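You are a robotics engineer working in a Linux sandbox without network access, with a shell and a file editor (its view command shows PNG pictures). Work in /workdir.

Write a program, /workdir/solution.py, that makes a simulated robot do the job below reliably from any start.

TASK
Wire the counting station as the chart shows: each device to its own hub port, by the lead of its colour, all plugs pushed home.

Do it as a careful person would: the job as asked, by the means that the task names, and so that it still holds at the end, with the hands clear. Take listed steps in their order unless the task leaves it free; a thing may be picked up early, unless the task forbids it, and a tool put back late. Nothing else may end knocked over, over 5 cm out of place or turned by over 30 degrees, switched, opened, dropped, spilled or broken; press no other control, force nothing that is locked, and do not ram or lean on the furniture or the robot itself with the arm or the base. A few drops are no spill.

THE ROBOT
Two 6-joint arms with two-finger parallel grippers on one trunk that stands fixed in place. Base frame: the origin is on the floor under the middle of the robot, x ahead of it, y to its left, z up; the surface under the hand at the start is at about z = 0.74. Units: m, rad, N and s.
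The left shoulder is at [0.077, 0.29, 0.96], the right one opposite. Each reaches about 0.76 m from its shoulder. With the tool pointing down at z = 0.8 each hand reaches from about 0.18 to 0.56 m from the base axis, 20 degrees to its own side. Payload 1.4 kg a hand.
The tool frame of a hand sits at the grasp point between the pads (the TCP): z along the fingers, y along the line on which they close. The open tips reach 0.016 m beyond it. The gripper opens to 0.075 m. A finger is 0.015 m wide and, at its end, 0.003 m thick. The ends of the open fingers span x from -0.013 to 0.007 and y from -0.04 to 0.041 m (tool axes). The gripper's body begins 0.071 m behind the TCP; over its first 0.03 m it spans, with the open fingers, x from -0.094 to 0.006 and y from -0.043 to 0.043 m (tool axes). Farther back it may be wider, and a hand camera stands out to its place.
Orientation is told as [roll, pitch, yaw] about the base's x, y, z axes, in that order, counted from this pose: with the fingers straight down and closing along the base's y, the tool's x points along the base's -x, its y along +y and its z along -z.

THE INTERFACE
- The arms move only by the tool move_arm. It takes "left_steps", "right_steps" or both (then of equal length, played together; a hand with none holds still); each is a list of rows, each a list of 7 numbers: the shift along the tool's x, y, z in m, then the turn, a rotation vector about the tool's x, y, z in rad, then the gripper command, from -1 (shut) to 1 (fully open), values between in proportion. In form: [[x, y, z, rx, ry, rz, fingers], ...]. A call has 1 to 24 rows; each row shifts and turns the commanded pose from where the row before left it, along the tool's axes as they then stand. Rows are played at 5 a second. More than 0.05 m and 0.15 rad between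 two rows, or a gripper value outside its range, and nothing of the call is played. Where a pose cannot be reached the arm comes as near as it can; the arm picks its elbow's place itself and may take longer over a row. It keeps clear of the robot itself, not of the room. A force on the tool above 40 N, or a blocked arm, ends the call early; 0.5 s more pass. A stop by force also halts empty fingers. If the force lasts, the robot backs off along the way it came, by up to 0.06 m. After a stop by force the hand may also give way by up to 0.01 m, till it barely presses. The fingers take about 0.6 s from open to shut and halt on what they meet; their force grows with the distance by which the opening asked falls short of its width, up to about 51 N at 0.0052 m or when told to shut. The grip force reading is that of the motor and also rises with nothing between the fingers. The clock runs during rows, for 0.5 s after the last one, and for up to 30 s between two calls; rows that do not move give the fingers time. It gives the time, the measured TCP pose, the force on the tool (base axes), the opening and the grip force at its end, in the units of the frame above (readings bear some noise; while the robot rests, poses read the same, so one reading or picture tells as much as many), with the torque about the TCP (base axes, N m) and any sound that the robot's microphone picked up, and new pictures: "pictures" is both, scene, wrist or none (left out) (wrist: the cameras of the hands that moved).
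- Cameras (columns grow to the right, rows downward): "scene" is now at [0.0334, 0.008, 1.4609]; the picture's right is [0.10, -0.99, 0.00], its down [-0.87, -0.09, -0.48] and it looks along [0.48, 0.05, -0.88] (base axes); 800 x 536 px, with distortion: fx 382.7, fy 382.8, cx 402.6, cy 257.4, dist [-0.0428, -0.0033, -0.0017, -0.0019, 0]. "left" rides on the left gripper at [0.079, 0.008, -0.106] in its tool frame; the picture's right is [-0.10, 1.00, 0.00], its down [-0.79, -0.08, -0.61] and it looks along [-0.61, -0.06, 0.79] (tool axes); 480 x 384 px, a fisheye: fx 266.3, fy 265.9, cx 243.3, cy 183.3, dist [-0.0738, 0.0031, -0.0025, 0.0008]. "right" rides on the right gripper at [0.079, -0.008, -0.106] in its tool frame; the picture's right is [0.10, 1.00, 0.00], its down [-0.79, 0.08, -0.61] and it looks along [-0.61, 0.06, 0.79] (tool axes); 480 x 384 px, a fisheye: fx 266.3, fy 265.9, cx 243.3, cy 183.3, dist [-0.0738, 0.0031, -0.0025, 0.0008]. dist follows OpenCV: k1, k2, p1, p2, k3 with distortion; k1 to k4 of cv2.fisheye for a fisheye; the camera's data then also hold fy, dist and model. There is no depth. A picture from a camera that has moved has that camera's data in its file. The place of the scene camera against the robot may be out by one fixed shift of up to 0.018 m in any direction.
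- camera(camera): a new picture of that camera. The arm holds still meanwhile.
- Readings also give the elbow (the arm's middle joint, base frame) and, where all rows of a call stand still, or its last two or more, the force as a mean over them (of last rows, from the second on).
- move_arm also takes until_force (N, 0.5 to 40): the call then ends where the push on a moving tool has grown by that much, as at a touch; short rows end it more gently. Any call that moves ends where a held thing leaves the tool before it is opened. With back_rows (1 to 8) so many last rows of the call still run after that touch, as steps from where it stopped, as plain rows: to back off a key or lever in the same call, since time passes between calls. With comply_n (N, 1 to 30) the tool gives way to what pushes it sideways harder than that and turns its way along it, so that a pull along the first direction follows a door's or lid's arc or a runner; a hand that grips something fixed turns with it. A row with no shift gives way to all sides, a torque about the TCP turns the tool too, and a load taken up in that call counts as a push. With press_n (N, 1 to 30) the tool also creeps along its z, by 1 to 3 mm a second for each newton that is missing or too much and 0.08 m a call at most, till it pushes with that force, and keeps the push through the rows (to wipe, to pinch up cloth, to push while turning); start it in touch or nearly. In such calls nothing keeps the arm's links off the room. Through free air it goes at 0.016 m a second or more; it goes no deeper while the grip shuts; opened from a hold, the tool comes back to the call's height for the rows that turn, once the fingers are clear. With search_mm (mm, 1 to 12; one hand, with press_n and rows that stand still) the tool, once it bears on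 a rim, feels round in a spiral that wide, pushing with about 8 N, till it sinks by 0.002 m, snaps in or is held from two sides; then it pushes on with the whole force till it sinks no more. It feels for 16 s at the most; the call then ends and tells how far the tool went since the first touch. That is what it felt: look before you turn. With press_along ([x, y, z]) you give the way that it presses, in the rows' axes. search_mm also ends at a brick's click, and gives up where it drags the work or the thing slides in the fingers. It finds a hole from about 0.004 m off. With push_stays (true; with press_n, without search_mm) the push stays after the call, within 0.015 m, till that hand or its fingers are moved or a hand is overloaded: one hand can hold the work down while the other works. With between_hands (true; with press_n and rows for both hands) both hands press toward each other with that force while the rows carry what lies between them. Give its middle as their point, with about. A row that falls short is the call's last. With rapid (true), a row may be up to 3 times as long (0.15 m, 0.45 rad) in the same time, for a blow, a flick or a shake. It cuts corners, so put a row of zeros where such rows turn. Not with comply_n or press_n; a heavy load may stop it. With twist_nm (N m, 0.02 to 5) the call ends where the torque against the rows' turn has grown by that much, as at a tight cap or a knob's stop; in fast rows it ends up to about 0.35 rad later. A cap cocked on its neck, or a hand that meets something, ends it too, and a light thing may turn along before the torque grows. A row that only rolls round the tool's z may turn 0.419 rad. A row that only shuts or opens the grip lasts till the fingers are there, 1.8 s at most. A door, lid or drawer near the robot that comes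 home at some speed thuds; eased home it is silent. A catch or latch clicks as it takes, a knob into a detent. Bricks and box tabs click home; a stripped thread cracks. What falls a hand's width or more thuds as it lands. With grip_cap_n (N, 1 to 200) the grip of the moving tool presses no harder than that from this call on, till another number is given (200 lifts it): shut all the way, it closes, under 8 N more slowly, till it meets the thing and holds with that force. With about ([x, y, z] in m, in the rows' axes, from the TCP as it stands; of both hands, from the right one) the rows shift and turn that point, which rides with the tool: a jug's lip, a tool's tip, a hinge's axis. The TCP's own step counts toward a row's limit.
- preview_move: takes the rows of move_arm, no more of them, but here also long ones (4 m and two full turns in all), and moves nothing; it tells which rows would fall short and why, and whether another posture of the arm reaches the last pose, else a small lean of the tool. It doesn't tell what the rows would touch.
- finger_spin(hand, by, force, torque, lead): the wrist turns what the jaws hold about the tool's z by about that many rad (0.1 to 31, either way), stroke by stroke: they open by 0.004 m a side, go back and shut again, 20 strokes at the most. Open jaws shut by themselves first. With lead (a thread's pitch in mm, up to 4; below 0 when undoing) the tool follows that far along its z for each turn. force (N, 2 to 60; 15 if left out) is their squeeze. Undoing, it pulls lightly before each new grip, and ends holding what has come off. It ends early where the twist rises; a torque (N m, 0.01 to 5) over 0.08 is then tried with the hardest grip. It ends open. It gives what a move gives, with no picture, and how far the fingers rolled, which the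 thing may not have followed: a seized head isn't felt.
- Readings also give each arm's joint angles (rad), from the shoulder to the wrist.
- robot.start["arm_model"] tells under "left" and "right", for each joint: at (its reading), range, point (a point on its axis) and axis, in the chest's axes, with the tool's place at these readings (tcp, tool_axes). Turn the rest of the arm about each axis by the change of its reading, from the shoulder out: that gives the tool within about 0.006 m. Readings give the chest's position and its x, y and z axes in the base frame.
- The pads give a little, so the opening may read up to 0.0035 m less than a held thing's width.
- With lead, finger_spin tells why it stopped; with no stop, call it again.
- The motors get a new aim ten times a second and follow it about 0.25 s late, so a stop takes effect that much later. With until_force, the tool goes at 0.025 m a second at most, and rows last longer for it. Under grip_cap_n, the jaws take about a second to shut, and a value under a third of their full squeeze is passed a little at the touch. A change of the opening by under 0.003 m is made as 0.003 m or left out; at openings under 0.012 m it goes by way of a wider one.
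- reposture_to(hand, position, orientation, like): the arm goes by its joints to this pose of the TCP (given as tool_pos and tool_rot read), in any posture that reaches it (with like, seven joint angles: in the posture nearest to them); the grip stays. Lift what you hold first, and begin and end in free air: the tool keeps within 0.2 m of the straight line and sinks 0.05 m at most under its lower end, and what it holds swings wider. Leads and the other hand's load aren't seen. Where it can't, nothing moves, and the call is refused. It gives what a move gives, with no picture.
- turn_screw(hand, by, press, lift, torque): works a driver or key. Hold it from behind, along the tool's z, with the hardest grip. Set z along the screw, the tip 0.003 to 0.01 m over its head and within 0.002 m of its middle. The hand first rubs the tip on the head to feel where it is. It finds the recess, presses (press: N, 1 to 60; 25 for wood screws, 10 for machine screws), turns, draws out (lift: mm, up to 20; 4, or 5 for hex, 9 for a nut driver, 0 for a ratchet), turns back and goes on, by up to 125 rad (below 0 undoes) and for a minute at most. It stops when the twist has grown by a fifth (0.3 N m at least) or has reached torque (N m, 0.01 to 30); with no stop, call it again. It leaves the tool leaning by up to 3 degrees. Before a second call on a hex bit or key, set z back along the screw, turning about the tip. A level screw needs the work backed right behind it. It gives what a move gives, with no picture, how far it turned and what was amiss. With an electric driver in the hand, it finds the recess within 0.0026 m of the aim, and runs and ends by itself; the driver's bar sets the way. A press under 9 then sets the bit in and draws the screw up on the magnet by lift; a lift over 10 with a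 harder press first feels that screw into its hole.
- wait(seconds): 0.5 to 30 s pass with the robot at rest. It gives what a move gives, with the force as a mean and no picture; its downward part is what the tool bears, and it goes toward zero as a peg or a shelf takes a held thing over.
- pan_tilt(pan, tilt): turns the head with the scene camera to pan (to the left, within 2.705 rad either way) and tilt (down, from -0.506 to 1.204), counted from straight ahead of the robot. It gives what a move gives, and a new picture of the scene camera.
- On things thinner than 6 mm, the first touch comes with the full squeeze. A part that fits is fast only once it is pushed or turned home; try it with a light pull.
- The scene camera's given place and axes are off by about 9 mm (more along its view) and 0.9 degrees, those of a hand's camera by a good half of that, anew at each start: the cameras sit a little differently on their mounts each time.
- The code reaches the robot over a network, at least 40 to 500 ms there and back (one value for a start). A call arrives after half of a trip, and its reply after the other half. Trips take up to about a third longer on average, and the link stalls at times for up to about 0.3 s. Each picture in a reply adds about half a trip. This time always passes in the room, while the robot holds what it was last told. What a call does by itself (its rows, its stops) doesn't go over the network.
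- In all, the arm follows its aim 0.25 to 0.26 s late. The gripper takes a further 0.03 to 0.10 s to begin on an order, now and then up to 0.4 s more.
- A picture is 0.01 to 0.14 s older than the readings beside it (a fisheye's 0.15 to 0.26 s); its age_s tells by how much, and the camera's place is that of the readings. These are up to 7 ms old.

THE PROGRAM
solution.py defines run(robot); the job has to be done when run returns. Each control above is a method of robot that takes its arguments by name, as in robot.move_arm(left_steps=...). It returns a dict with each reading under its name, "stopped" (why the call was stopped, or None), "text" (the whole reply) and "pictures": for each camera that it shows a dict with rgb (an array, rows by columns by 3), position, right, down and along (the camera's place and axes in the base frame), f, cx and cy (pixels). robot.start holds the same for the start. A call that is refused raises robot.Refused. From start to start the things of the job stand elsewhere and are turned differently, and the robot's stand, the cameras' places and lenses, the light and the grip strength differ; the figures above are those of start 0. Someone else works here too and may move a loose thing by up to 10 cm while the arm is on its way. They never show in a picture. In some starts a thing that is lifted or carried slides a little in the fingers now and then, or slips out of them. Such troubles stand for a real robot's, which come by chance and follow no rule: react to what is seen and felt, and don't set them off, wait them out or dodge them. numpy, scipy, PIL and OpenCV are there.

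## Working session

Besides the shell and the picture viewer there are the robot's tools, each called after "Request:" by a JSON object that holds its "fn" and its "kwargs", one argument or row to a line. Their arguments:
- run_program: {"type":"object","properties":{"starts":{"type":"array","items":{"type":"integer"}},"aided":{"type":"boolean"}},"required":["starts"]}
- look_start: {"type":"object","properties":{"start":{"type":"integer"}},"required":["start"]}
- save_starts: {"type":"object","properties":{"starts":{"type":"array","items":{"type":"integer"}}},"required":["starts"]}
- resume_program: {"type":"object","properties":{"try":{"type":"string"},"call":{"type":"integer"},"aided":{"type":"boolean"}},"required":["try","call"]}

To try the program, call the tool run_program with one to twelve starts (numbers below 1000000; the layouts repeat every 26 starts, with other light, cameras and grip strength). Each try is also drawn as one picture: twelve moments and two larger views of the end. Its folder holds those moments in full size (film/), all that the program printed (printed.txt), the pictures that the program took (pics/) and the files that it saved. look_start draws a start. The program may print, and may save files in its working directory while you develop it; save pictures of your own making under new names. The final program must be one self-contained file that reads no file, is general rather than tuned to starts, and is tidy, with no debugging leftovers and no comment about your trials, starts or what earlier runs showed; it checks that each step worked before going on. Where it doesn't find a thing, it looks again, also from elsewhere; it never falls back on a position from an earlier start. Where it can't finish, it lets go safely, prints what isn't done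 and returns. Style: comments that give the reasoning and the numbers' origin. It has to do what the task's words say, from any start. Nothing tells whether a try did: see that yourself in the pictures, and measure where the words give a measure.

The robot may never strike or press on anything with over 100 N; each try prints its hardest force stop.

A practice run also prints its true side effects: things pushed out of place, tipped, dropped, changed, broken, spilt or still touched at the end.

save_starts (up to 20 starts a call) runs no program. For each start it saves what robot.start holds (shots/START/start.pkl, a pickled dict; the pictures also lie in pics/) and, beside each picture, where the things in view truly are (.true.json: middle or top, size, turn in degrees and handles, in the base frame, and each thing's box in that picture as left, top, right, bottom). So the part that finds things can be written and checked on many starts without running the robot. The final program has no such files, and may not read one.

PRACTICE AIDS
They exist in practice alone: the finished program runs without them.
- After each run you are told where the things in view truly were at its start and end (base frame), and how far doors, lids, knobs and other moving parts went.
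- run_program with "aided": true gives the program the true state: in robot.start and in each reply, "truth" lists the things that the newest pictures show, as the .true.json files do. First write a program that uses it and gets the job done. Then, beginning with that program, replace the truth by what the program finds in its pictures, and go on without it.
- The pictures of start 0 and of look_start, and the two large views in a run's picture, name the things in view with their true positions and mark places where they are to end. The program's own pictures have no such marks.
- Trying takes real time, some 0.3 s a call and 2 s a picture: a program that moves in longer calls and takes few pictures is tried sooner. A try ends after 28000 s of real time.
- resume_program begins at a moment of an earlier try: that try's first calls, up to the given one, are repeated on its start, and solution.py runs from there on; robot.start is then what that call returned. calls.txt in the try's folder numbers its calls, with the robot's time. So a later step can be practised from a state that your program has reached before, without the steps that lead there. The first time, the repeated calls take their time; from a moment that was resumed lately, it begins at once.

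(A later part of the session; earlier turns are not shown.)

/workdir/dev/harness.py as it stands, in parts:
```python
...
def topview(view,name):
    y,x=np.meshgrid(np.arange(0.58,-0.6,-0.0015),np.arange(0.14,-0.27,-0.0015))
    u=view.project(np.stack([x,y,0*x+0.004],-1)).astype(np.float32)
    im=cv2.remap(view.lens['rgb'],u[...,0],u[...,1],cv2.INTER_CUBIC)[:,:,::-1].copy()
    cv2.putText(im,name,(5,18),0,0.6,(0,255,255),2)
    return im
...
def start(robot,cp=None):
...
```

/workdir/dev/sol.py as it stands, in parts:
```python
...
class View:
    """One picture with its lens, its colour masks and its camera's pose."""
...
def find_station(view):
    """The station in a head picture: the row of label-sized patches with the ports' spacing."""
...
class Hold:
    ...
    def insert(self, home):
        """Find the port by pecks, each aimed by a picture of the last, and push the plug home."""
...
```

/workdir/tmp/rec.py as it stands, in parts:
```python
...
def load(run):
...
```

```bash
cd /workdir; ls runs/ runs/016_start3 | head -60; cat tmp/tops.py tmp/sheet.py tmp/crops.py tmp/rec.py; grep -v "stopped in" runs/016_start3/printed.txt | cut -c1-190 | grep -v "^ *[0-9]* *[0-9]* *tip square" | head -120
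```

```text
runs/:
002_start1
003_start0
004_start0
004_start3
005_start3
006_start1
007_start1
008_start1
008_start2
009_start3
010_start2
010_start3
011_start3
012_start3
013_start3
014_start3
015_start3
016_start3

runs/016_start3:
calls.txt
cp_022.pkl
cp_041.pkl
cp_057.pkl
cp_076.pkl
cp_252.pkl
cp_293.pkl
cp_318.pkl
cp_333.pkl
cp_343.pkl
cp_363.pkl
film
film.png
ov_000.jpg
ov_001.jpg
ov_002.jpg
ov_003.jpg
ov_004.jpg
ov_005.jpg
ov_006.jpg
ov_007.jpg
ov_008.jpg
ov_009.jpg
ov_010.jpg
ov_011.jpg
ov_012.jpg
ov_013.jpg
ov_014.jpg
ov_015.jpg
ov_016.jpg
ov_017.jpg
ov_018.jpg
ov_019.jpg
ov_020.jpg
ov_021.jpg
ov_022.jpg
ov_023.jpg
ov_024.jpg
ov_025.jpg
import sys,glob,cv2,numpy as np
d=sys.argv[1];a=int(sys.argv[2]) if len(sys.argv)>2 else 0;b=int(sys.argv[3]) if len(sys.argv)>3 else a+12
F=sorted(glob.glob('/workdir/runs/%s*/top_*.jpg'%d))[a:b]
T=[cv2.imread(f) for f in F]
while len(T)%2: T.append(T[0]*0)
cv2.imwrite('/workdir/tmp/a.png',np.vstack([np.hstack(T[i:i+2]) for i in range(0,len(T),2)]))
import sys,glob,cv2,numpy as np
d=sys.argv[1];a=int(sys.argv[2]) if len(sys.argv)>2 else 0;b=int(sys.argv[3]) if len(sys.argv)>3 else a+12
n=int(sys.argv[4]) if len(sys.argv)>4 else 4
F=sorted(glob.glob('/workdir/runs/%s*/ov_*.jpg'%d))[a:b]
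w=1600//n;h=w*11//13
T=[cv2.resize(cv2.imread(f),(w,h),interpolation=cv2.INTER_AREA) for f in F]
while len(T)%n: T.append(T[0]*0)
cv2.imwrite('/workdir/tmp/a.png',np.vstack([np.hstack(T[i:i+n]) for i in range(0,len(T),n)]))
import sys;sys.path.insert(0,'/workdir/tmp')
from rec import *
run=sys.argv[1];calls=list(map(int,sys.argv[2].split(',')));Z=5;W,H=76,90
R=load(run);T=[]
for c in calls:
    r=[r for r in R if r['kind']=='look' and r['call']<=c][-1];v=view_of(r)
    u=v.pixels(apply(inverse(r['mount']),[0,0,0.015]))
    im=cv2.getRectSubPix(v.lens['rgb'],(W,H),(float(u[0]),float(u[1])))
    im=cv2.resize(im[::-1,::-1,::-1],None,fx=Z,fy=Z,interpolation=cv2.INTER_CUBIC)
    cv2.putText(im,'%d'%r['call'],(5,18),0,0.6,(0,255,255),2);T.append(im)
n=4
while len(T)%n: T.append(T[0]*0)
cv2.imwrite('/workdir/tmp/a.png',np.vstack([np.hstack(T[i:i+n]) for i in range(0,len(T),n)]))
import sys,pickle,glob,json,cv2,numpy as np
sys.path.insert(0,'/workdir/dev')
from sol import *
def load(run):
    d=glob.glob('/workdir/runs/%s*'%run)[0]
    R=[r for r in pickle.load(open(d+'/rec.pkl','rb'))]
    J={}
    for f in sorted(glob.glob(d+'/pics/*_left.json')+glob.glob(d+'/pics/*_right.json')):
        j=json.load(open(f));J.setdefault(tuple(np.round(j['position'],4))+tuple(np.round(j['along'],4)),[]).append(f[:-5]+'.png')
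    for r in R:
        if r['kind']=='look':
            k=tuple(np.round(r['lens']['position'],4))+tuple(np.round(r['lens']['along'],4))
            r['file']=J.get(k,[None])[0]
    return R
def view_of(r):
    v=View(dict(r['lens'],rgb=cv2.imread(r['file'])[:,:,::-1].copy()));v.pose=r['pose'].copy();return v
if __name__=='__main__':
    R=load('015');print(len(R),sum(r['file'] is None for r in R))
  21    45 cal left 7 True [-0.3 -0.3 -0.4 -3.  -0.1 -2.1]
  21    45 cal right 5 True [ 0.3 -0.3  0.9 -0.7  2.7  0.9]
  21    45 station [470.2   5.4 740. ] [0. 0. 0.]
  22    45 SURVEY home []
  22    45   sees radi blue flat( -96,-114,  80) s533 f0.85 m0.93 blue jack( -49,-122,  78) s326 f0.79 m0.90
  23    50   hover blue flat( -96,-114,  79) s0 f0.00 m0.94 tilt 0 off [0.  0.1 0.3] marks 214
  27    56   took right pitch -0.65 blue flat( -96,-113,  79) s0 f0.00 m0.95 w 15.8 held [-13.1   0.   25.6] [180.  -36.4 180. ] end in plug [-20.3   0.   -3. ]
  31    69   measured [-13.8   0.4  24.4] [-179.6  -35.3  179.2] m0.85 end in plug [-20.2  -0.2  -4. ]
  32    72     tip flat [-15.8   1.5   8.5] rpy [0.2 0.3 0.1] F [ 0.2 -1.2  0.1] marks 296
  33    76     tip flat [ 1.3 -0.1  8.3] rpy [-0.2 -0.2  0.3] F [-7.4 -0.6  0.9] marks 272
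  34    80     tip flat [2.  0.4 0.2] rpy [0.1 0.  0. ] F [-6.3  0.7  0.8] marks 252
  35    84    ! move_arm None snap []
  35    84     tip flat [8.8 0.1 0.1] rpy [ 0.1 -0.2 -0. ] F [-3.2  0.  -0.1] marks 237
  41    93 SURVEY home [2]
  41    93   sees radi red flat( -45, 114, -93) s503 f0.81 m0.95 red square( -93, 117, -93) s465 f0.77 m0.96
  41    93   detour left pitch 0 rev True roll 0 -> red flat( -70, -75,  15) s0 f0.00 m0.00
  42   100   hover red flat( -45, 112, -94) s0 f0.00 m0.95 tilt -0 off [ 0.3 -1.5  0.6] marks 81
  46   106   took left pitch 0 red flat( -45, 112, -94) s0 f0.00 m0.94 w 16.0 held [18.4  0.  10.1] [180.    1.5   0. ] end in plug [-13.6   0.   -5.6]
  57   132 SURVEY home [2]
  57   132   sees radi red flat( -71, -86, -41) s475 f0.79 m0.96 red square( -60,  93,  33) s457 f0.83 m0.96
  58   138   hover red flat( -70, -87, -44) s0 f0.00 m0.93 tilt -10 off [ 1.1 -1.1  0.1] marks 254
  59   141   hover red flat( -70, -86, -43) s0 f0.00 m0.92 tilt -8 off [-0.7  0.4  0.5] marks 256
  63   147   took right pitch -0.5 red flat( -70, -87, -44) s0 f0.00 m0.87 w 15.8 held [-14.7   0.   21.1] [180.  -25.7 180. ] end in plug [-20.   0.  -4.]
  66   156   measured [-13.9   0.   19.5] [ 179.1  -26.1 -179.2] m0.80 end in plug [-18.5  -0.2  -5.2]
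  67   159     tip flat [-14.9   2.2   8.7] rpy [0.4 0.1 0.1] F [-1.1 -1.   0.7] marks 277
  68   163     tip flat [ 0.6 -1.3  5.9] rpy [0.1 0.2 0.1] F [-8.  -0.4  2.5] marks 257
  69   167     tip flat [2.6 0.2 1.2] rpy [0.  0.1 0.4] F [-7.5 -0.3  0.1] marks 244
  70   171    ! move_arm None snap []
  70   171     tip flat [ 9.2 -0.1  1.1] rpy [ 0.1 -0.4 -0.3] F [-4.2  0.2  0.2] marks 233
  76   180 SURVEY home [2, 5]
  76   180   sees radi red square(-136,  50,  62) s442 f0.74 m0.95
  77   186   hover red square(-136,  50,  61) s0 f0.00 m0.95 tilt 1 off [-0.6 -0.5  1.1] marks 232
  81   191   took right pitch -0.65 red square(-137,  49,  62) s0 f0.00 m0.93 w 13.9 held [-12.1   0.   22.5] [180. -37. 180.] end in plug [-17.6   0.   -5.1]
  84   196   measured [-12.7  -0.   19.9] [179.6 -33.9 179.8] m0.70 end in plug [-16.8   0.1  -6.6]
 252   617 SURVEY home [2, 5, 6]
 252   617   sees radi blue jack(-164, -49, -80) s319 f0.80 m0.89
 253   622   hover blue jack(-163, -48, -80) s0 f0.00 m0.97 tilt 0 off [ 0.4  0.8 -0.1] marks 189
 257   628   took left pitch -0.65 blue jack(-163, -48, -80) s0 f0.00 m0.91 w 8.8 held [-12.2   0.   23.8] [180.  -39.3 180. ] end in plug [-18.3   0.   -4.8]
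 260   634   measured [-7.5 -0.4 29.6] [ 179.9  -55.3 -179.8] m0.87 end in plug [-18.3   0.3  -2.6]
 261   638     tip jack [-14.5  -0.5   5.3] rpy [-0.   0.3  0.2] F [-0.2  0.   1.1] marks 191
 262   642     tip jack [ 1.4 -0.8  6. ] rpy [ 0.   0.2 -0.1] F [-6.8  0.1 -1.1] marks 198
 263   647     tip jack [-0.1 -0.6 -0.8] rpy [-0.2  0.4 -0.1] F [-8.1  1.2  1.6] marks 201
 264   651     tip jack [-0.2 -0.2 -0.4] rpy [-0.2  0.4 -0.1] F [-10.7  -0.2   1.2] marks 193
 265   656     tip jack [-0.3 -0.3 -0.2] rpy [-0.1  0.5 -0.4] F [-8.4 -0.7  1.1] marks 197
 266   660     tip jack [-0.3  0.1  1.3] rpy [-0.2  0.3 -0.3] F [-9.3 -0.1 -0.2] marks 194
 267   665     tip jack [-0.2 -0.   0.9] rpy [-0.3  0.2 -0.2] F [-9.3 -0.2  1. ] marks 200
 268   669     tip jack [-0.2  1.4 -1.4] rpy [-0.3  0.4 -0.3] F [-9.7  0.3  1.6] marks 193
 269   674     tip jack [-0.2 -0.4 -0.8] rpy [-0.3  0.1 -0.4] F [-10.2  -0.1   1.1] marks 195
 270   678     tip jack [-0.2  0.7 -0.7] rpy [-0.4  0.1 -0.4] F [-9.5  0.3  2.3] marks 194
 271   683     tip jack [-0.3  0.4 -2.7] rpy [-0.4  0.3 -0.4] F [-8.9 -0.7  1.7] marks 191
 272   688     tip jack [-0.2  0.5  0.9] rpy [-0.5  0.2 -0.5] F [-8.7 -0.4  1.5] marks 195
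 273   692     tip jack [-0.4  1.2  2.8] rpy [-0.4  0.1 -0.2] F [-8.1 -0.8 -0.2] marks 200
 274   697     tip jack [-0.2  0.2 -2.6] rpy [-0.4  0.2 -0.3] F [-9.   0.   1.5] marks 185
 275   701     tip jack [-0.4 -0.5  2.1] rpy [-0.4  0.2 -0.3] F [-6.8  0.3 -0.8] marks 197
 276   706     tip jack [-0.2  0.3 -1.1] rpy [-0.4  0.1 -0.2] F [-7.   0.4  0.7] marks 194
 277   710     tip jack [-0.4 -0.9  0.7] rpy [-0.5  0.2 -0.1] F [-8.5  0.6  2.4] marks 194
 278   715     tip jack [-0.3  1.9 -0.1] rpy [-0.5 -0.1 -0.3] F [-9.3  0.8  0. ] marks 191
 279   719     tip jack [-0.3 -0.7 -1.9] rpy [-0.4  0.1 -0.1] F [-7.  -1.2 -0.2] marks 195
 280   724     tip jack [-0.2 -0.5  3. ] rpy [-0.4 -0.  -0.4] F [-9.4 -0.8  1.3] marks 202
 281   728     tip jack [-0.1  1.   0.9] rpy [-0.4 -0.  -0.2] F [-8.5 -0.7  1.3] marks 194
 282   733     tip jack [-0.4  1.1 -0.2] rpy [-0.5  0.  -0.4] F [-8.1  0.7  1.9] marks 196
 283   737     tip jack [-0.2  1.1  0.6] rpy [-0.4  0.1 -0.2] F [-7.4  0.3  0. ] marks 187
 284   742     tip jack [-0.4  0.2  2.7] rpy [-0.5 -0.1 -0.1] F [-7.8 -0.2  2.4] marks 195
 285   747     tip jack [-0.2 -1.4  0.3] rpy [-0.4 -0.1 -0.3] F [-8.1  0.6  0.3] marks 197
 286   751     tip jack [-0.6 -0.7 -3.4] rpy [-0.5 -0.1 -0.1] F [-6.1  0.   0.8] marks 194
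blue jack plug: the tip does not find the port
 293   762 SURVEY home [2, 5, 6]
 293   762   sees radi blue jack( -64, 187,  38) s334 f0.94 m0.87
 294   767   hover blue jack( -66, 185,  37) s0 f0.00 m0.90 tilt 3 off [-2.  -1.8  1.5] marks 159
 298   773   took left pitch -0.65 blue jack( -66, 185,  35) s0 f0.00 m0.83 w 8.8 held [-13.4   0.   23.2] [180.  -42.5 180. ] end in plug [-18.5   0.   -7.1]
 301   777   measured [-13.4  -1.1  23.6] [ 178.   -40.5 -177.3] m0.80 end in plug [-19.    0.5  -6.2]
 302   780     tip jack [-13.7  -0.4   6.8] rpy [-0.2  0.3 -0.1] F [-0.7 -0.8 -0.1] marks 228
 303   784     tip jack [-2.2  0.1  4.8] rpy [ 0.2  1.  -0.4] F [-6.  -0.6  0.1] marks 229
 304   789     tip jack [-0.2 -0.7  1.2] rpy [-0.2  0.6 -0.3] F [-8.9 -0.4  1.8] marks 222
 305   794     tip jack [-0.1 -0.1  0.3] rpy [-0.4  0.5 -0.2] F [-4.8 -0.7 -1.5] marks 221
 306   799     tip jack [ 1.2 -0.9 -1.1] rpy [-0.5  0.5 -0.4] F [-5.1 -0.5 -0.7] marks 212
 307   803     tip jack [ 6.7 -1.  -1.5] rpy [-0.5  1.5 -0.5] F [-5.6  0.1  0. ] marks 219
 308   809     tip jack [ 6.8 -1.  -1.5] rpy [-0.8  1.1 -0.7] F [-5.3 -0.2  1.9] marks 220
 310   813     tip jack [ 7.3 -1.2 -1. ] rpy [-1.   1.3 -1. ] F [ 3.  -0.1 -3.6] marks 227
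 312   818     tip jack [13.6 -1.   4.1] rpy [-1.1 -1.8 -0.7] F [ 0.9 -0.2 -2.3] marks 209
 318   826 SURVEY home [1, 2, 5, 6]
 318   826   sees radi yellow flat( -25,-463,-160) s570 f0.82 m0.93 yellow slim( -42,-418,-160) s432 f0.78 m0.90
 318   826   detour right pitch -0.6 rev True roll 0 -> yellow flat(-110, -15, -60) s0 f0.00 m0.00
 319   832   hover yellow flat( -25,-462,-159) s0 f0.00 m0.97 tilt -2 off [ 0.9  0.6 -0.2] marks 125
 324   839   took right pitch -0.6 yellow flat( -25,-463,-159) s0 f0.00 m0.97 w 15.8 held [13.6  0.   4.6] [180.   33.3   0. ] end in plug [-13.5   0.   -4.8]
 333   857 SURVEY home [1, 2, 5, 6]
 333   857   sees radi yellow flat(-127,  -8,-117) s484 f0.83 m0.84 yellow slim( -92,-361, -96) s416 f0.82 m0.80
 334   864   hover yellow flat(-128,  -8,-118) s0 f0.00 m0.85 tilt -2 off [-1.7  0.   1.8] marks 138
 338   870   took left pitch -0.65 yellow flat(-130,  -7,-117) s0 f0.00 m0.95 w 17.6 held [-13.3   0.   22. ] [180.  -37.2 180. ] end in plug [-18.2   0.   -6.2]
yellow flat plug: the fingers hold 17.6 mm, which is not the plug
 343   878 SURVEY home [1, 2, 5, 6]
 343   878   sees radi yellow flat^(-130,  -7,-119) s323 f0.86 m0.51 yellow slim( -92,-361, -96) s403 f0.79 m0.82
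 343   878   detour left pitch -0.3 rev False roll 0 -> yellow flat(-110, -30,  60) s0 f0.00 m0.00
 344   886   hover yellow flat^(-124,  -5,-119) s0 f0.00 m0.59 tilt 24 off [5.5 1.8 4.2] marks 190
yellow flat plug: the fingers do not come down beside the plug
 363   916 SURVEY home [1, 2, 5, 6]
 363   916   sees radi yellow flat^(-129,  -5,-126) s330 f0.90 m0.52 yellow slim( -92,-361, -97) s415 f0.81 m0.82
 363   916   detour left pitch -0.3 rev False roll 0 -> yellow flat(-110, -30,  60) s0 f0.00 m0.00
 364   924   hover yellow flat^(-128,   0,-125) s0 f0.00 m0.46 tilt 2 off [ 1.5  5.8 -0.2] marks 163
 364   924 END home [1, 2, 5, 6] cpu 43
Traceback (most recent call last):
  File "solution.py", line 6, in run
    job.work()
    ~~~~~~~~^^
  File "/workdir/dev/sol.py", line 1369, in work
    self.connect(lead, port)
    ~~~~~~~~~~~~^^^^^^^^^^^^
  File "/workdir/dev/sol.py", line 1331, in connect
    spot = self.fetch(lead, port)
  File "/workdir/dev/sol.py", line 1298, in fetch
    seen = self.look_down(lead, port, np.clip(plug.middle[1], -0.45, 0.45))
  File "/workdir/dev/sol.py", line 1187, in look_down
    arm = self.engage(self.arms[y < 0])
                      ~~~~~~~~~^^^^^^^
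TypeError: list indices must be integers or slices, not numpy.bool
```

```bash
cd /workdir; python3 tmp/tops.py 016 0 400 2>&1 | tail -3; cat solution.py
```

```text
import sys; sys.path.insert(0,'/workdir/dev')
from harness import *
def run(robot):
    try:
        job=start(robot)
        job.work()
    finally:
        finish()
```

View /workdir/tmp/a.png

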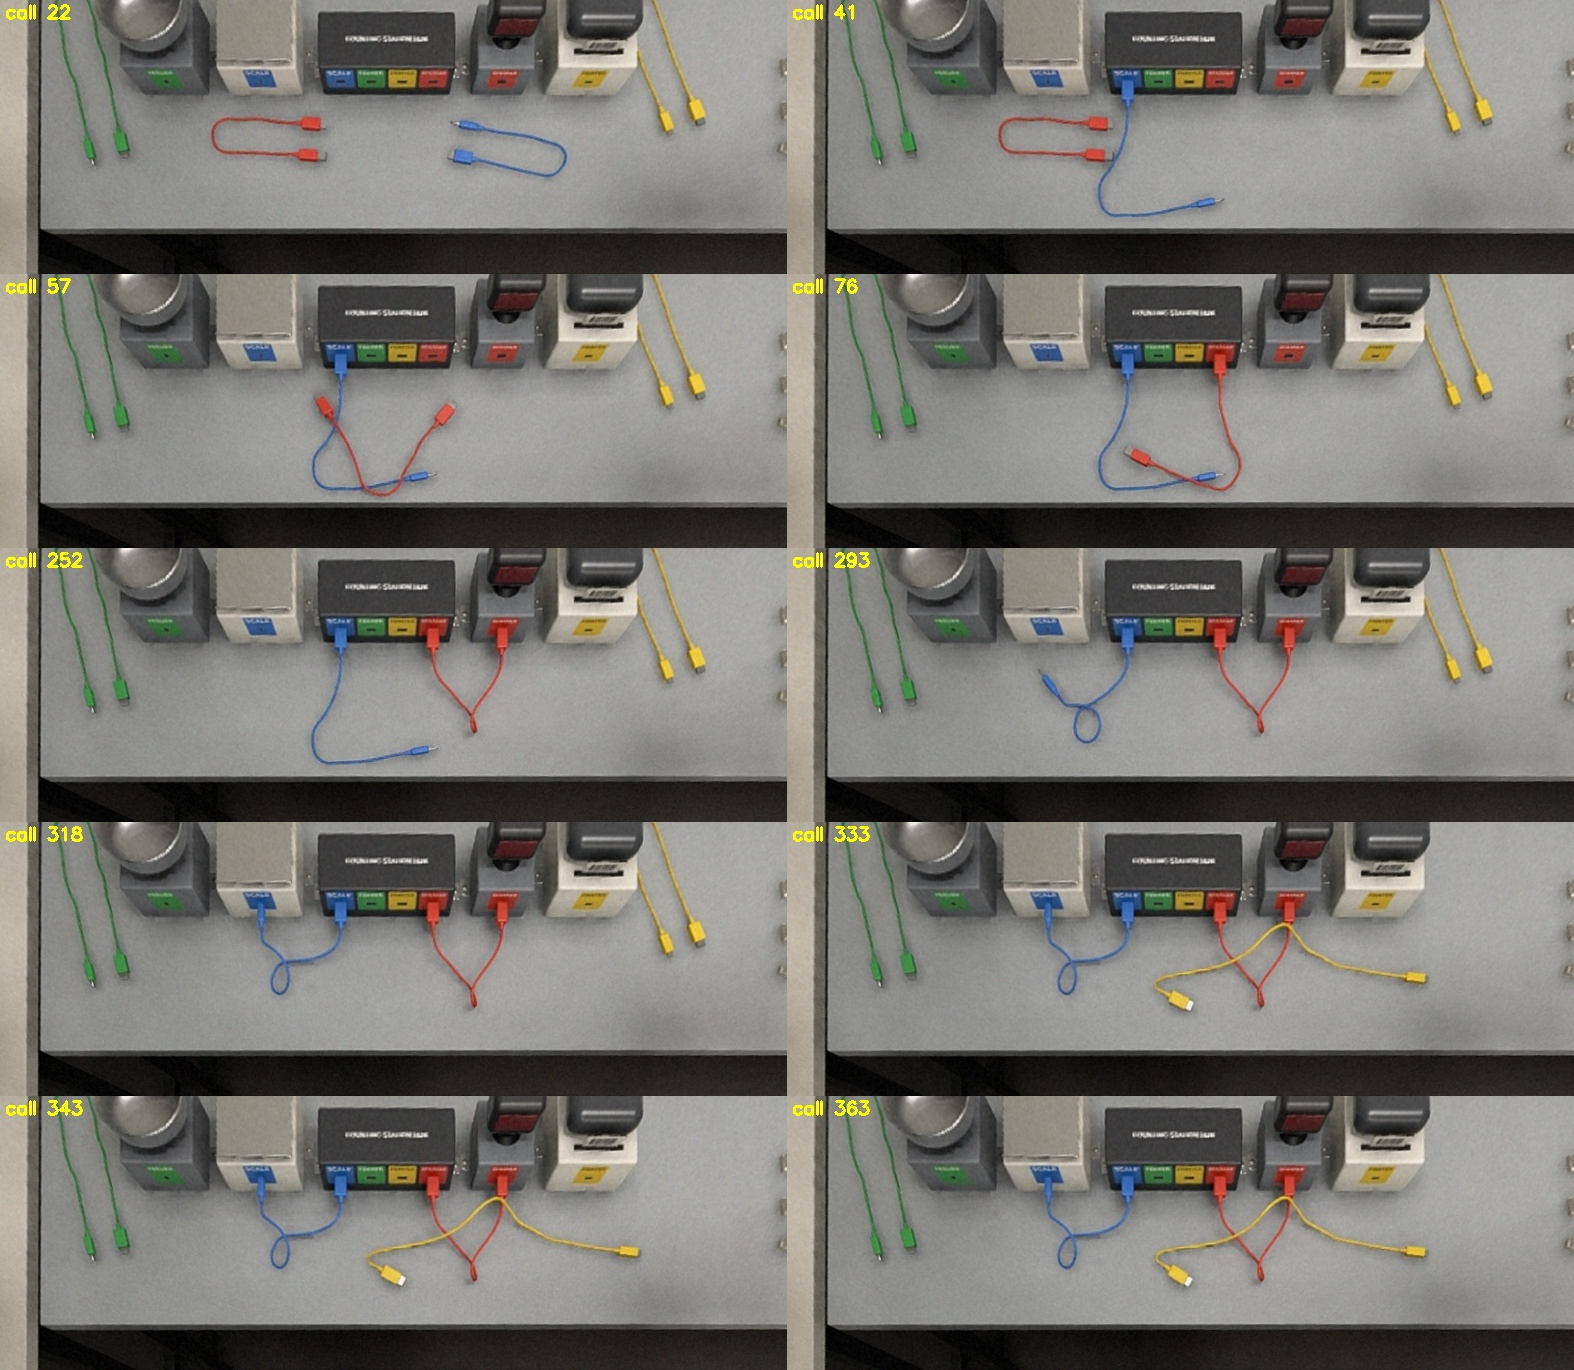

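View /workdir/runs/016_start3/film.png

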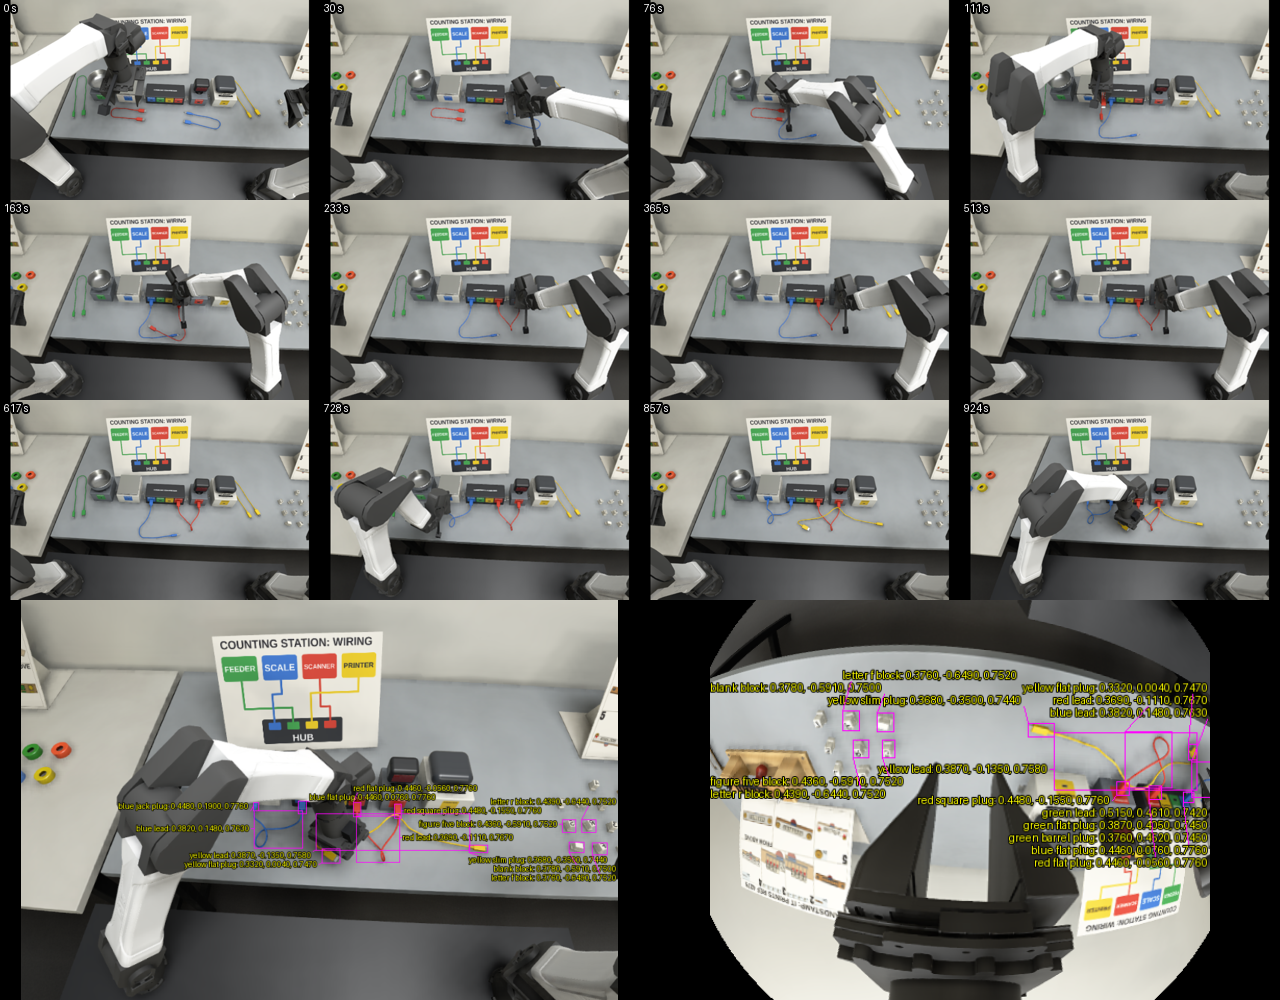

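```bash
cd /workdir; awk '$1>=84 && $1<=104' runs/016_start3/printed.txt | cut -c1-220; echo ...; awk '$1>=306 && $1<=314' runs/016_start3/printed.txt | cut -c1-220; for r in 012 013 014 015; do echo == $r; grep -n "snap\|pop" runs/${r}_*/printed.txt | cut -c1-200 | head; done
```

```text
  84   196   measured [-12.7  -0.   19.9] [179.6 -33.9 179.8] m0.70 end in plug [-16.8   0.1  -6.6]
  85   200     tip square [-12.9   0.2   8.8] rpy [ 0.4 -0.2 -0.1] F [-0.2  0.1 -0.4] marks 231
  86   204     tip square [ 1.1 -0.1  2.9] rpy [-0.1  0.5  0.1] F [-3.   0.  -4.4] marks 222
  87   208     tip square [ 4.6 -0.5  3. ] rpy [ 0.1 -0.2 -0.2] F [-6.4  0.8 -0.9] marks 226
  88   212     tip square [ 6.1 -0.5  2.9] rpy [-0.1 -0.2 -0.6] F [-14.9  -1.4   3.7] marks 227
  90   219     tip square [ 6.1 -0.5  3. ] rpy [-0.1 -0.2 -0.6] F [-14.   -1.    5.1] marks 227
  91   223    ! move_arm stopped in row 17 (right hand): the force on the tool passed its limit at 41 N (the readings are from after the stop); the commanded pose is now the measured one None []
  92   223     tip square [ 6.2 -0.5  3.1] rpy [ 0.2 -0.2 -1. ] F [-3.5  1.4  1.8] marks 224
  93   228    ! move_arm stopped in row 19 (right hand): the force on the tool passed its limit at 44 N (the readings are from after the stop); the commanded pose is now the measured one snap []
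  94   228     tip square [ 9.1 -0.6  3.3] rpy [ 0.6 -1.7 -1.2] F [-4.9  1.9  1. ] marks 217
  95   233     tip square [ 9.1 -0.6  3.2] rpy [ 0.4 -1.7 -0.7] F [-9.9 -0.6  0.5] marks 219
  96   237     tip square [ 9.  -0.5  3.2] rpy [ 0.2 -1.4 -0.8] F [-23.1  -5.5   6.4] marks 218
  97   241    ! move_arm stopped in row 13 (right hand): the force on the tool passed its limit at 40 N (the readings are from after the stop); the commanded pose is now the measured one None []
  98   241     tip square [ 8.2 -0.6  3.4] rpy [ 0.2 -1.2 -1.1] F [-5.3  0.1  6.3] marks 217
  99   245    ! move_arm stopped in row 18 (right hand): the force on the tool passed its limit at 44 N (the readings are from after the stop); the commanded pose is now the measured one None []
 100   245     tip square [10.1 -0.7  3.4] rpy [ 1.2 -1.9 -1.9] F [-4.   0.9  1.1] marks 215
 101   250    ! move_arm stopped in row 18 (right hand): the force on the tool passed its limit at 44 N (the readings are from after the stop); the commanded pose is now the measured one None []
 102   250     tip square [10.5 -0.6  3.4] rpy [ 1.8 -2.  -2. ] F [-4.7  1.8  4.5] marks 213
 103   255     tip square [10.2 -0.6  3.5] rpy [ 0.4 -1.9 -0.7] F [-9.4  0.5 -0.7] marks 213
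 104   259     tip square [10.3 -0.6  3.4] rpy [ 0.3 -1.8 -0.9] F [-25.9  -7.2   9.5] marks 217
...
 306   799     tip jack [ 1.2 -0.9 -1.1] rpy [-0.5  0.5 -0.4] F [-5.1 -0.5 -0.7] marks 212
 307   803     tip jack [ 6.7 -1.  -1.5] rpy [-0.5  1.5 -0.5] F [-5.6  0.1  0. ] marks 219
 308   809     tip jack [ 6.8 -1.  -1.5] rpy [-0.8  1.1 -0.7] F [-5.3 -0.2  1.9] marks 220
 309   813    ! move_arm stopped in row 18 (left hand): the arm was blocked; the commanded pose is now the measured one None []
 310   813     tip jack [ 7.3 -1.2 -1. ] rpy [-1.   1.3 -1. ] F [ 3.  -0.1 -3.6] marks 227
 311   818    ! move_arm stopped in row 20 (left hand): the arm was blocked; the commanded pose is now the measured one snap []
 312   818     tip jack [13.6 -1.   4.1] rpy [-1.1 -1.8 -0.7] F [ 0.9 -0.2 -2.3] marks 209
== 012
66:  84.5 l [-27.  -64.7  47. ] [  0.5 -34.2  -0.2] lag [-96.6  -2.8 -64.1] F [-0.2  0.3 -1.2] w 0.0157 stopped in row 5 (left hand): the arm was blocked; the commanded pose is now the measured one he
107:  123.7 r [ -68.5 -200.    47.7] [  0.6 -34.9  -0.7] lag [ 0.1 -1.6 -1.2] F [ 0.3  0.8 -0.7] w 0.0137  heard=pop stops so far=3
138:  143.9 r [ -27.1 -164.5   47.4] [  1.2 -34.8  -0.8] lag [-101.5  -10.4  -95.3] F [ 0.9  0.7 -0.3] w 0.0137 stopped in row 6 (right hand): the arm was blocked; the commanded pose is now the measur
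== 013
== 014
== 015
101: 195   430    ! move_arm None snap []
182: 347   778    ! move_arm None snap []
353: 660  1455    ! move_arm None snap []
369: 695  1537    ! move_arm None snap []
```

```bash
cd /workdir; ls shots tmp | head -100 | tr '\n' ' '; cat > tmp/layouts.py <<'E'
import sys,pickle,glob,json,cv2,numpy as np
sys.path.insert(0,'/workdir/dev')
from harness import *
T=[]
for s in range(13):
    f='/workdir/shots/%d/start.pkl'%s
    try: st=pickle.load(open(f,'rb'))
    except Exception as e: print(s,e);continue
    v=View(st['pictures']['scene']);S=find_station(v)
    if S is None: print(s,'none');continue
    im=topview(v,'start %d x=%.3f'%(s,S.frame[0,3]));T.append(im)
while len(T)%2: T.append(T[0]*0)
cv2.imwrite('/workdir/tmp/a.png',np.vstack([np.hstack(T[i:i+2]) for i in range(0,len(T),2)]))
E
python3 tmp/layouts.py
```

```text
shots: 0 1 10 11 12 2 3 4 5 6 7 8 9  tmp: a.png b.png ba.py blobs.py boxes.py clear.py crop.py crops.py det.py dims.py dims2.py edge.py edge2.py edge3.py exp_insert.py gfit.py kfit.py kp.py lag.py lag2.py lag3.py lay.py lay2.py m.png ortho.py ov_000.jpg ov_001.jpg ov_002.jpg ov_003.jpg ov_004.jpg ov_005.jpg ov_006.jpg ov_007.jpg plan.py prev.py reach.py reach2.py rec.py sat.py seat.py sheet.py t1.py tint.py top_000.jpg tops.py 1 none
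8 none
10 none
11 none
12 none
```

View /workdir/tmp/a.png

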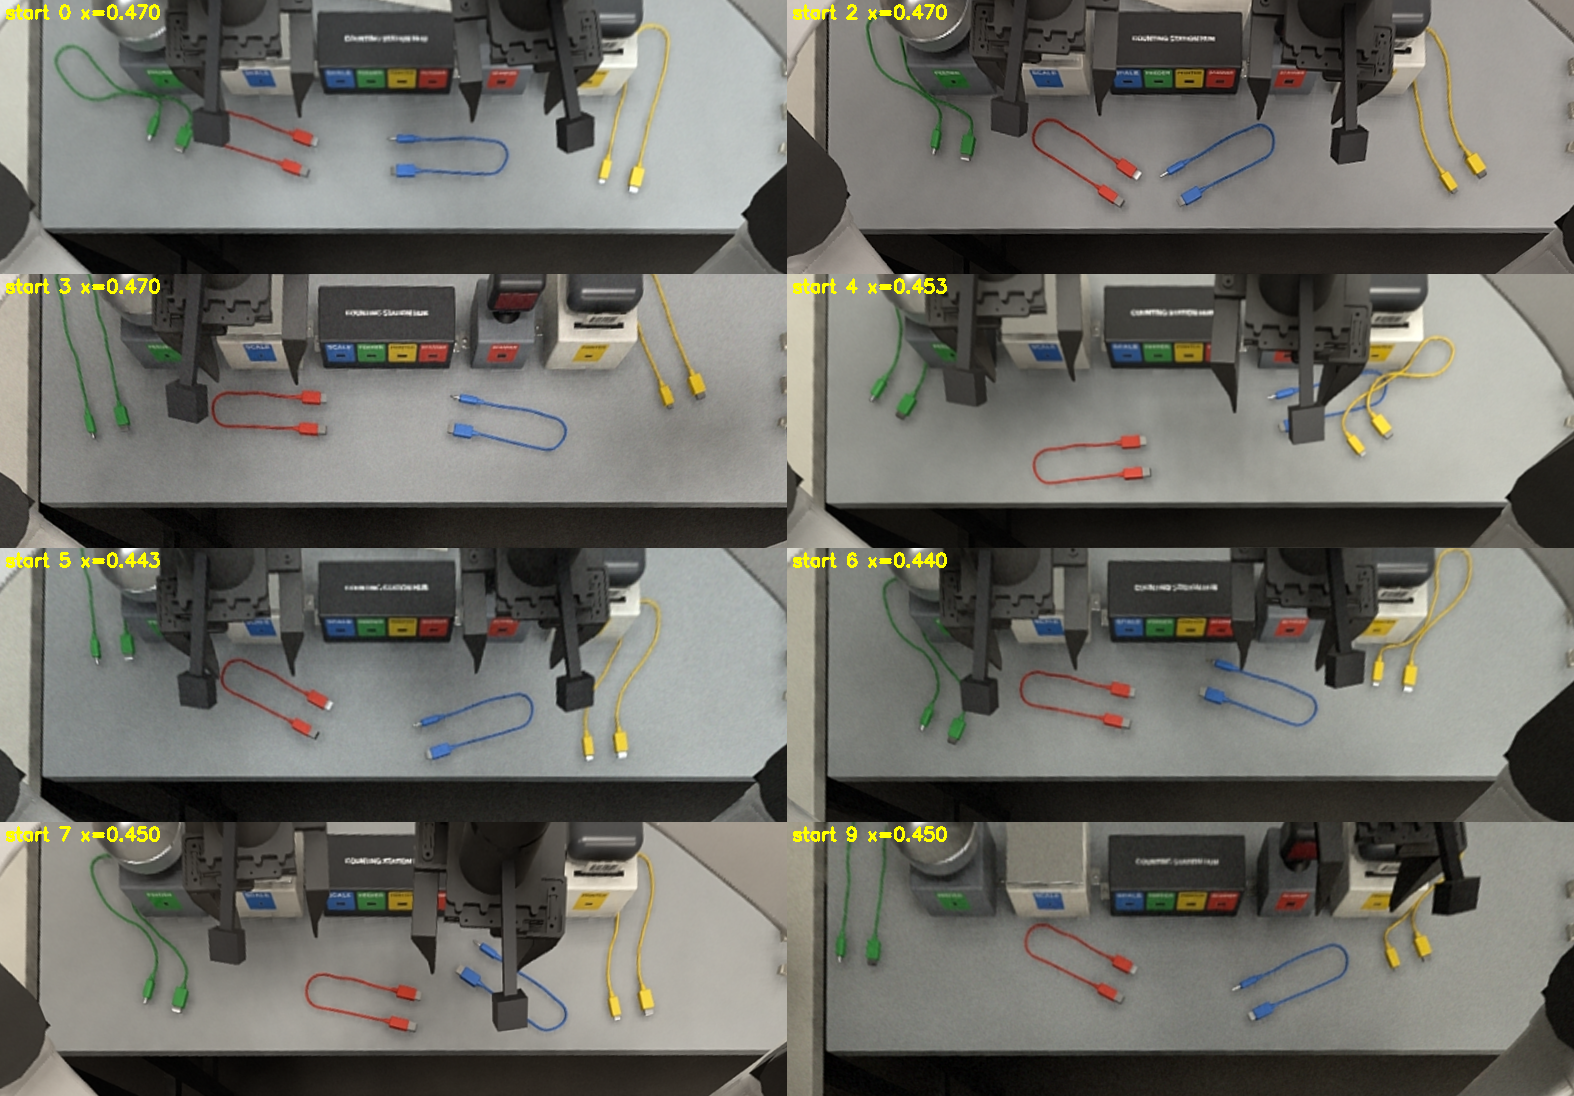

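```bash
cd /workdir; cat tmp/lay2.py; ls shots/1 shots/1/pics; python3 tmp/lay2.py 2>&1 | head -60
```

```text
import sys,pickle;sys.path.insert(0,'/workdir/dev')
from harness import *
T=[]
for s in range(13):
    st=pickle.load(open('/workdir/shots/%d/start.pkl'%s,'rb'));v=View(st['pictures']['scene'])
    import json,glob
    tr=json.load(open(glob.glob('/workdir/shots/%d/**/*scene.true.json'%s,recursive=True)[0]))
    S=find_station(v)
    if S is None: print(s,'none'); v.pose=inverse(shift(0.48,0,TABLE_Z))@v.told
    y,x=np.meshgrid(np.arange(0.58,-0.6,-0.0015),np.arange(0.2,-0.22,-0.0015))
    u=v.project(np.stack([x,y,0*x+0.004],-1)).astype(np.float32)
    im=cv2.remap(v.lens['rgb'],u[...,0],u[...,1],cv2.INTER_CUBIC)[:,:,::-1].copy()
    cv2.putText(im,str(s),(5,22),0,0.8,(0,255,255),2);T.append(im)
T=T[:12]
cv2.imwrite('/workdir/tmp/a.png',np.vstack([np.hstack(T[i:i+2]) for i in range(0,len(T),2)]))
shots/1:
pics
start.pkl

shots/1/pics:
000_left.json
000_left.png
000_left.true.json
000_right.json
000_right.png
000_right.true.json
000_scene.json
000_scene.png
000_scene.true.json
1 none
8 none
10 none
11 none
12 none
```

```bash
cd /workdir; python3 tmp/crops.py 016 334,337,344,346,350,364,297,301
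```

```text
(no output)
```

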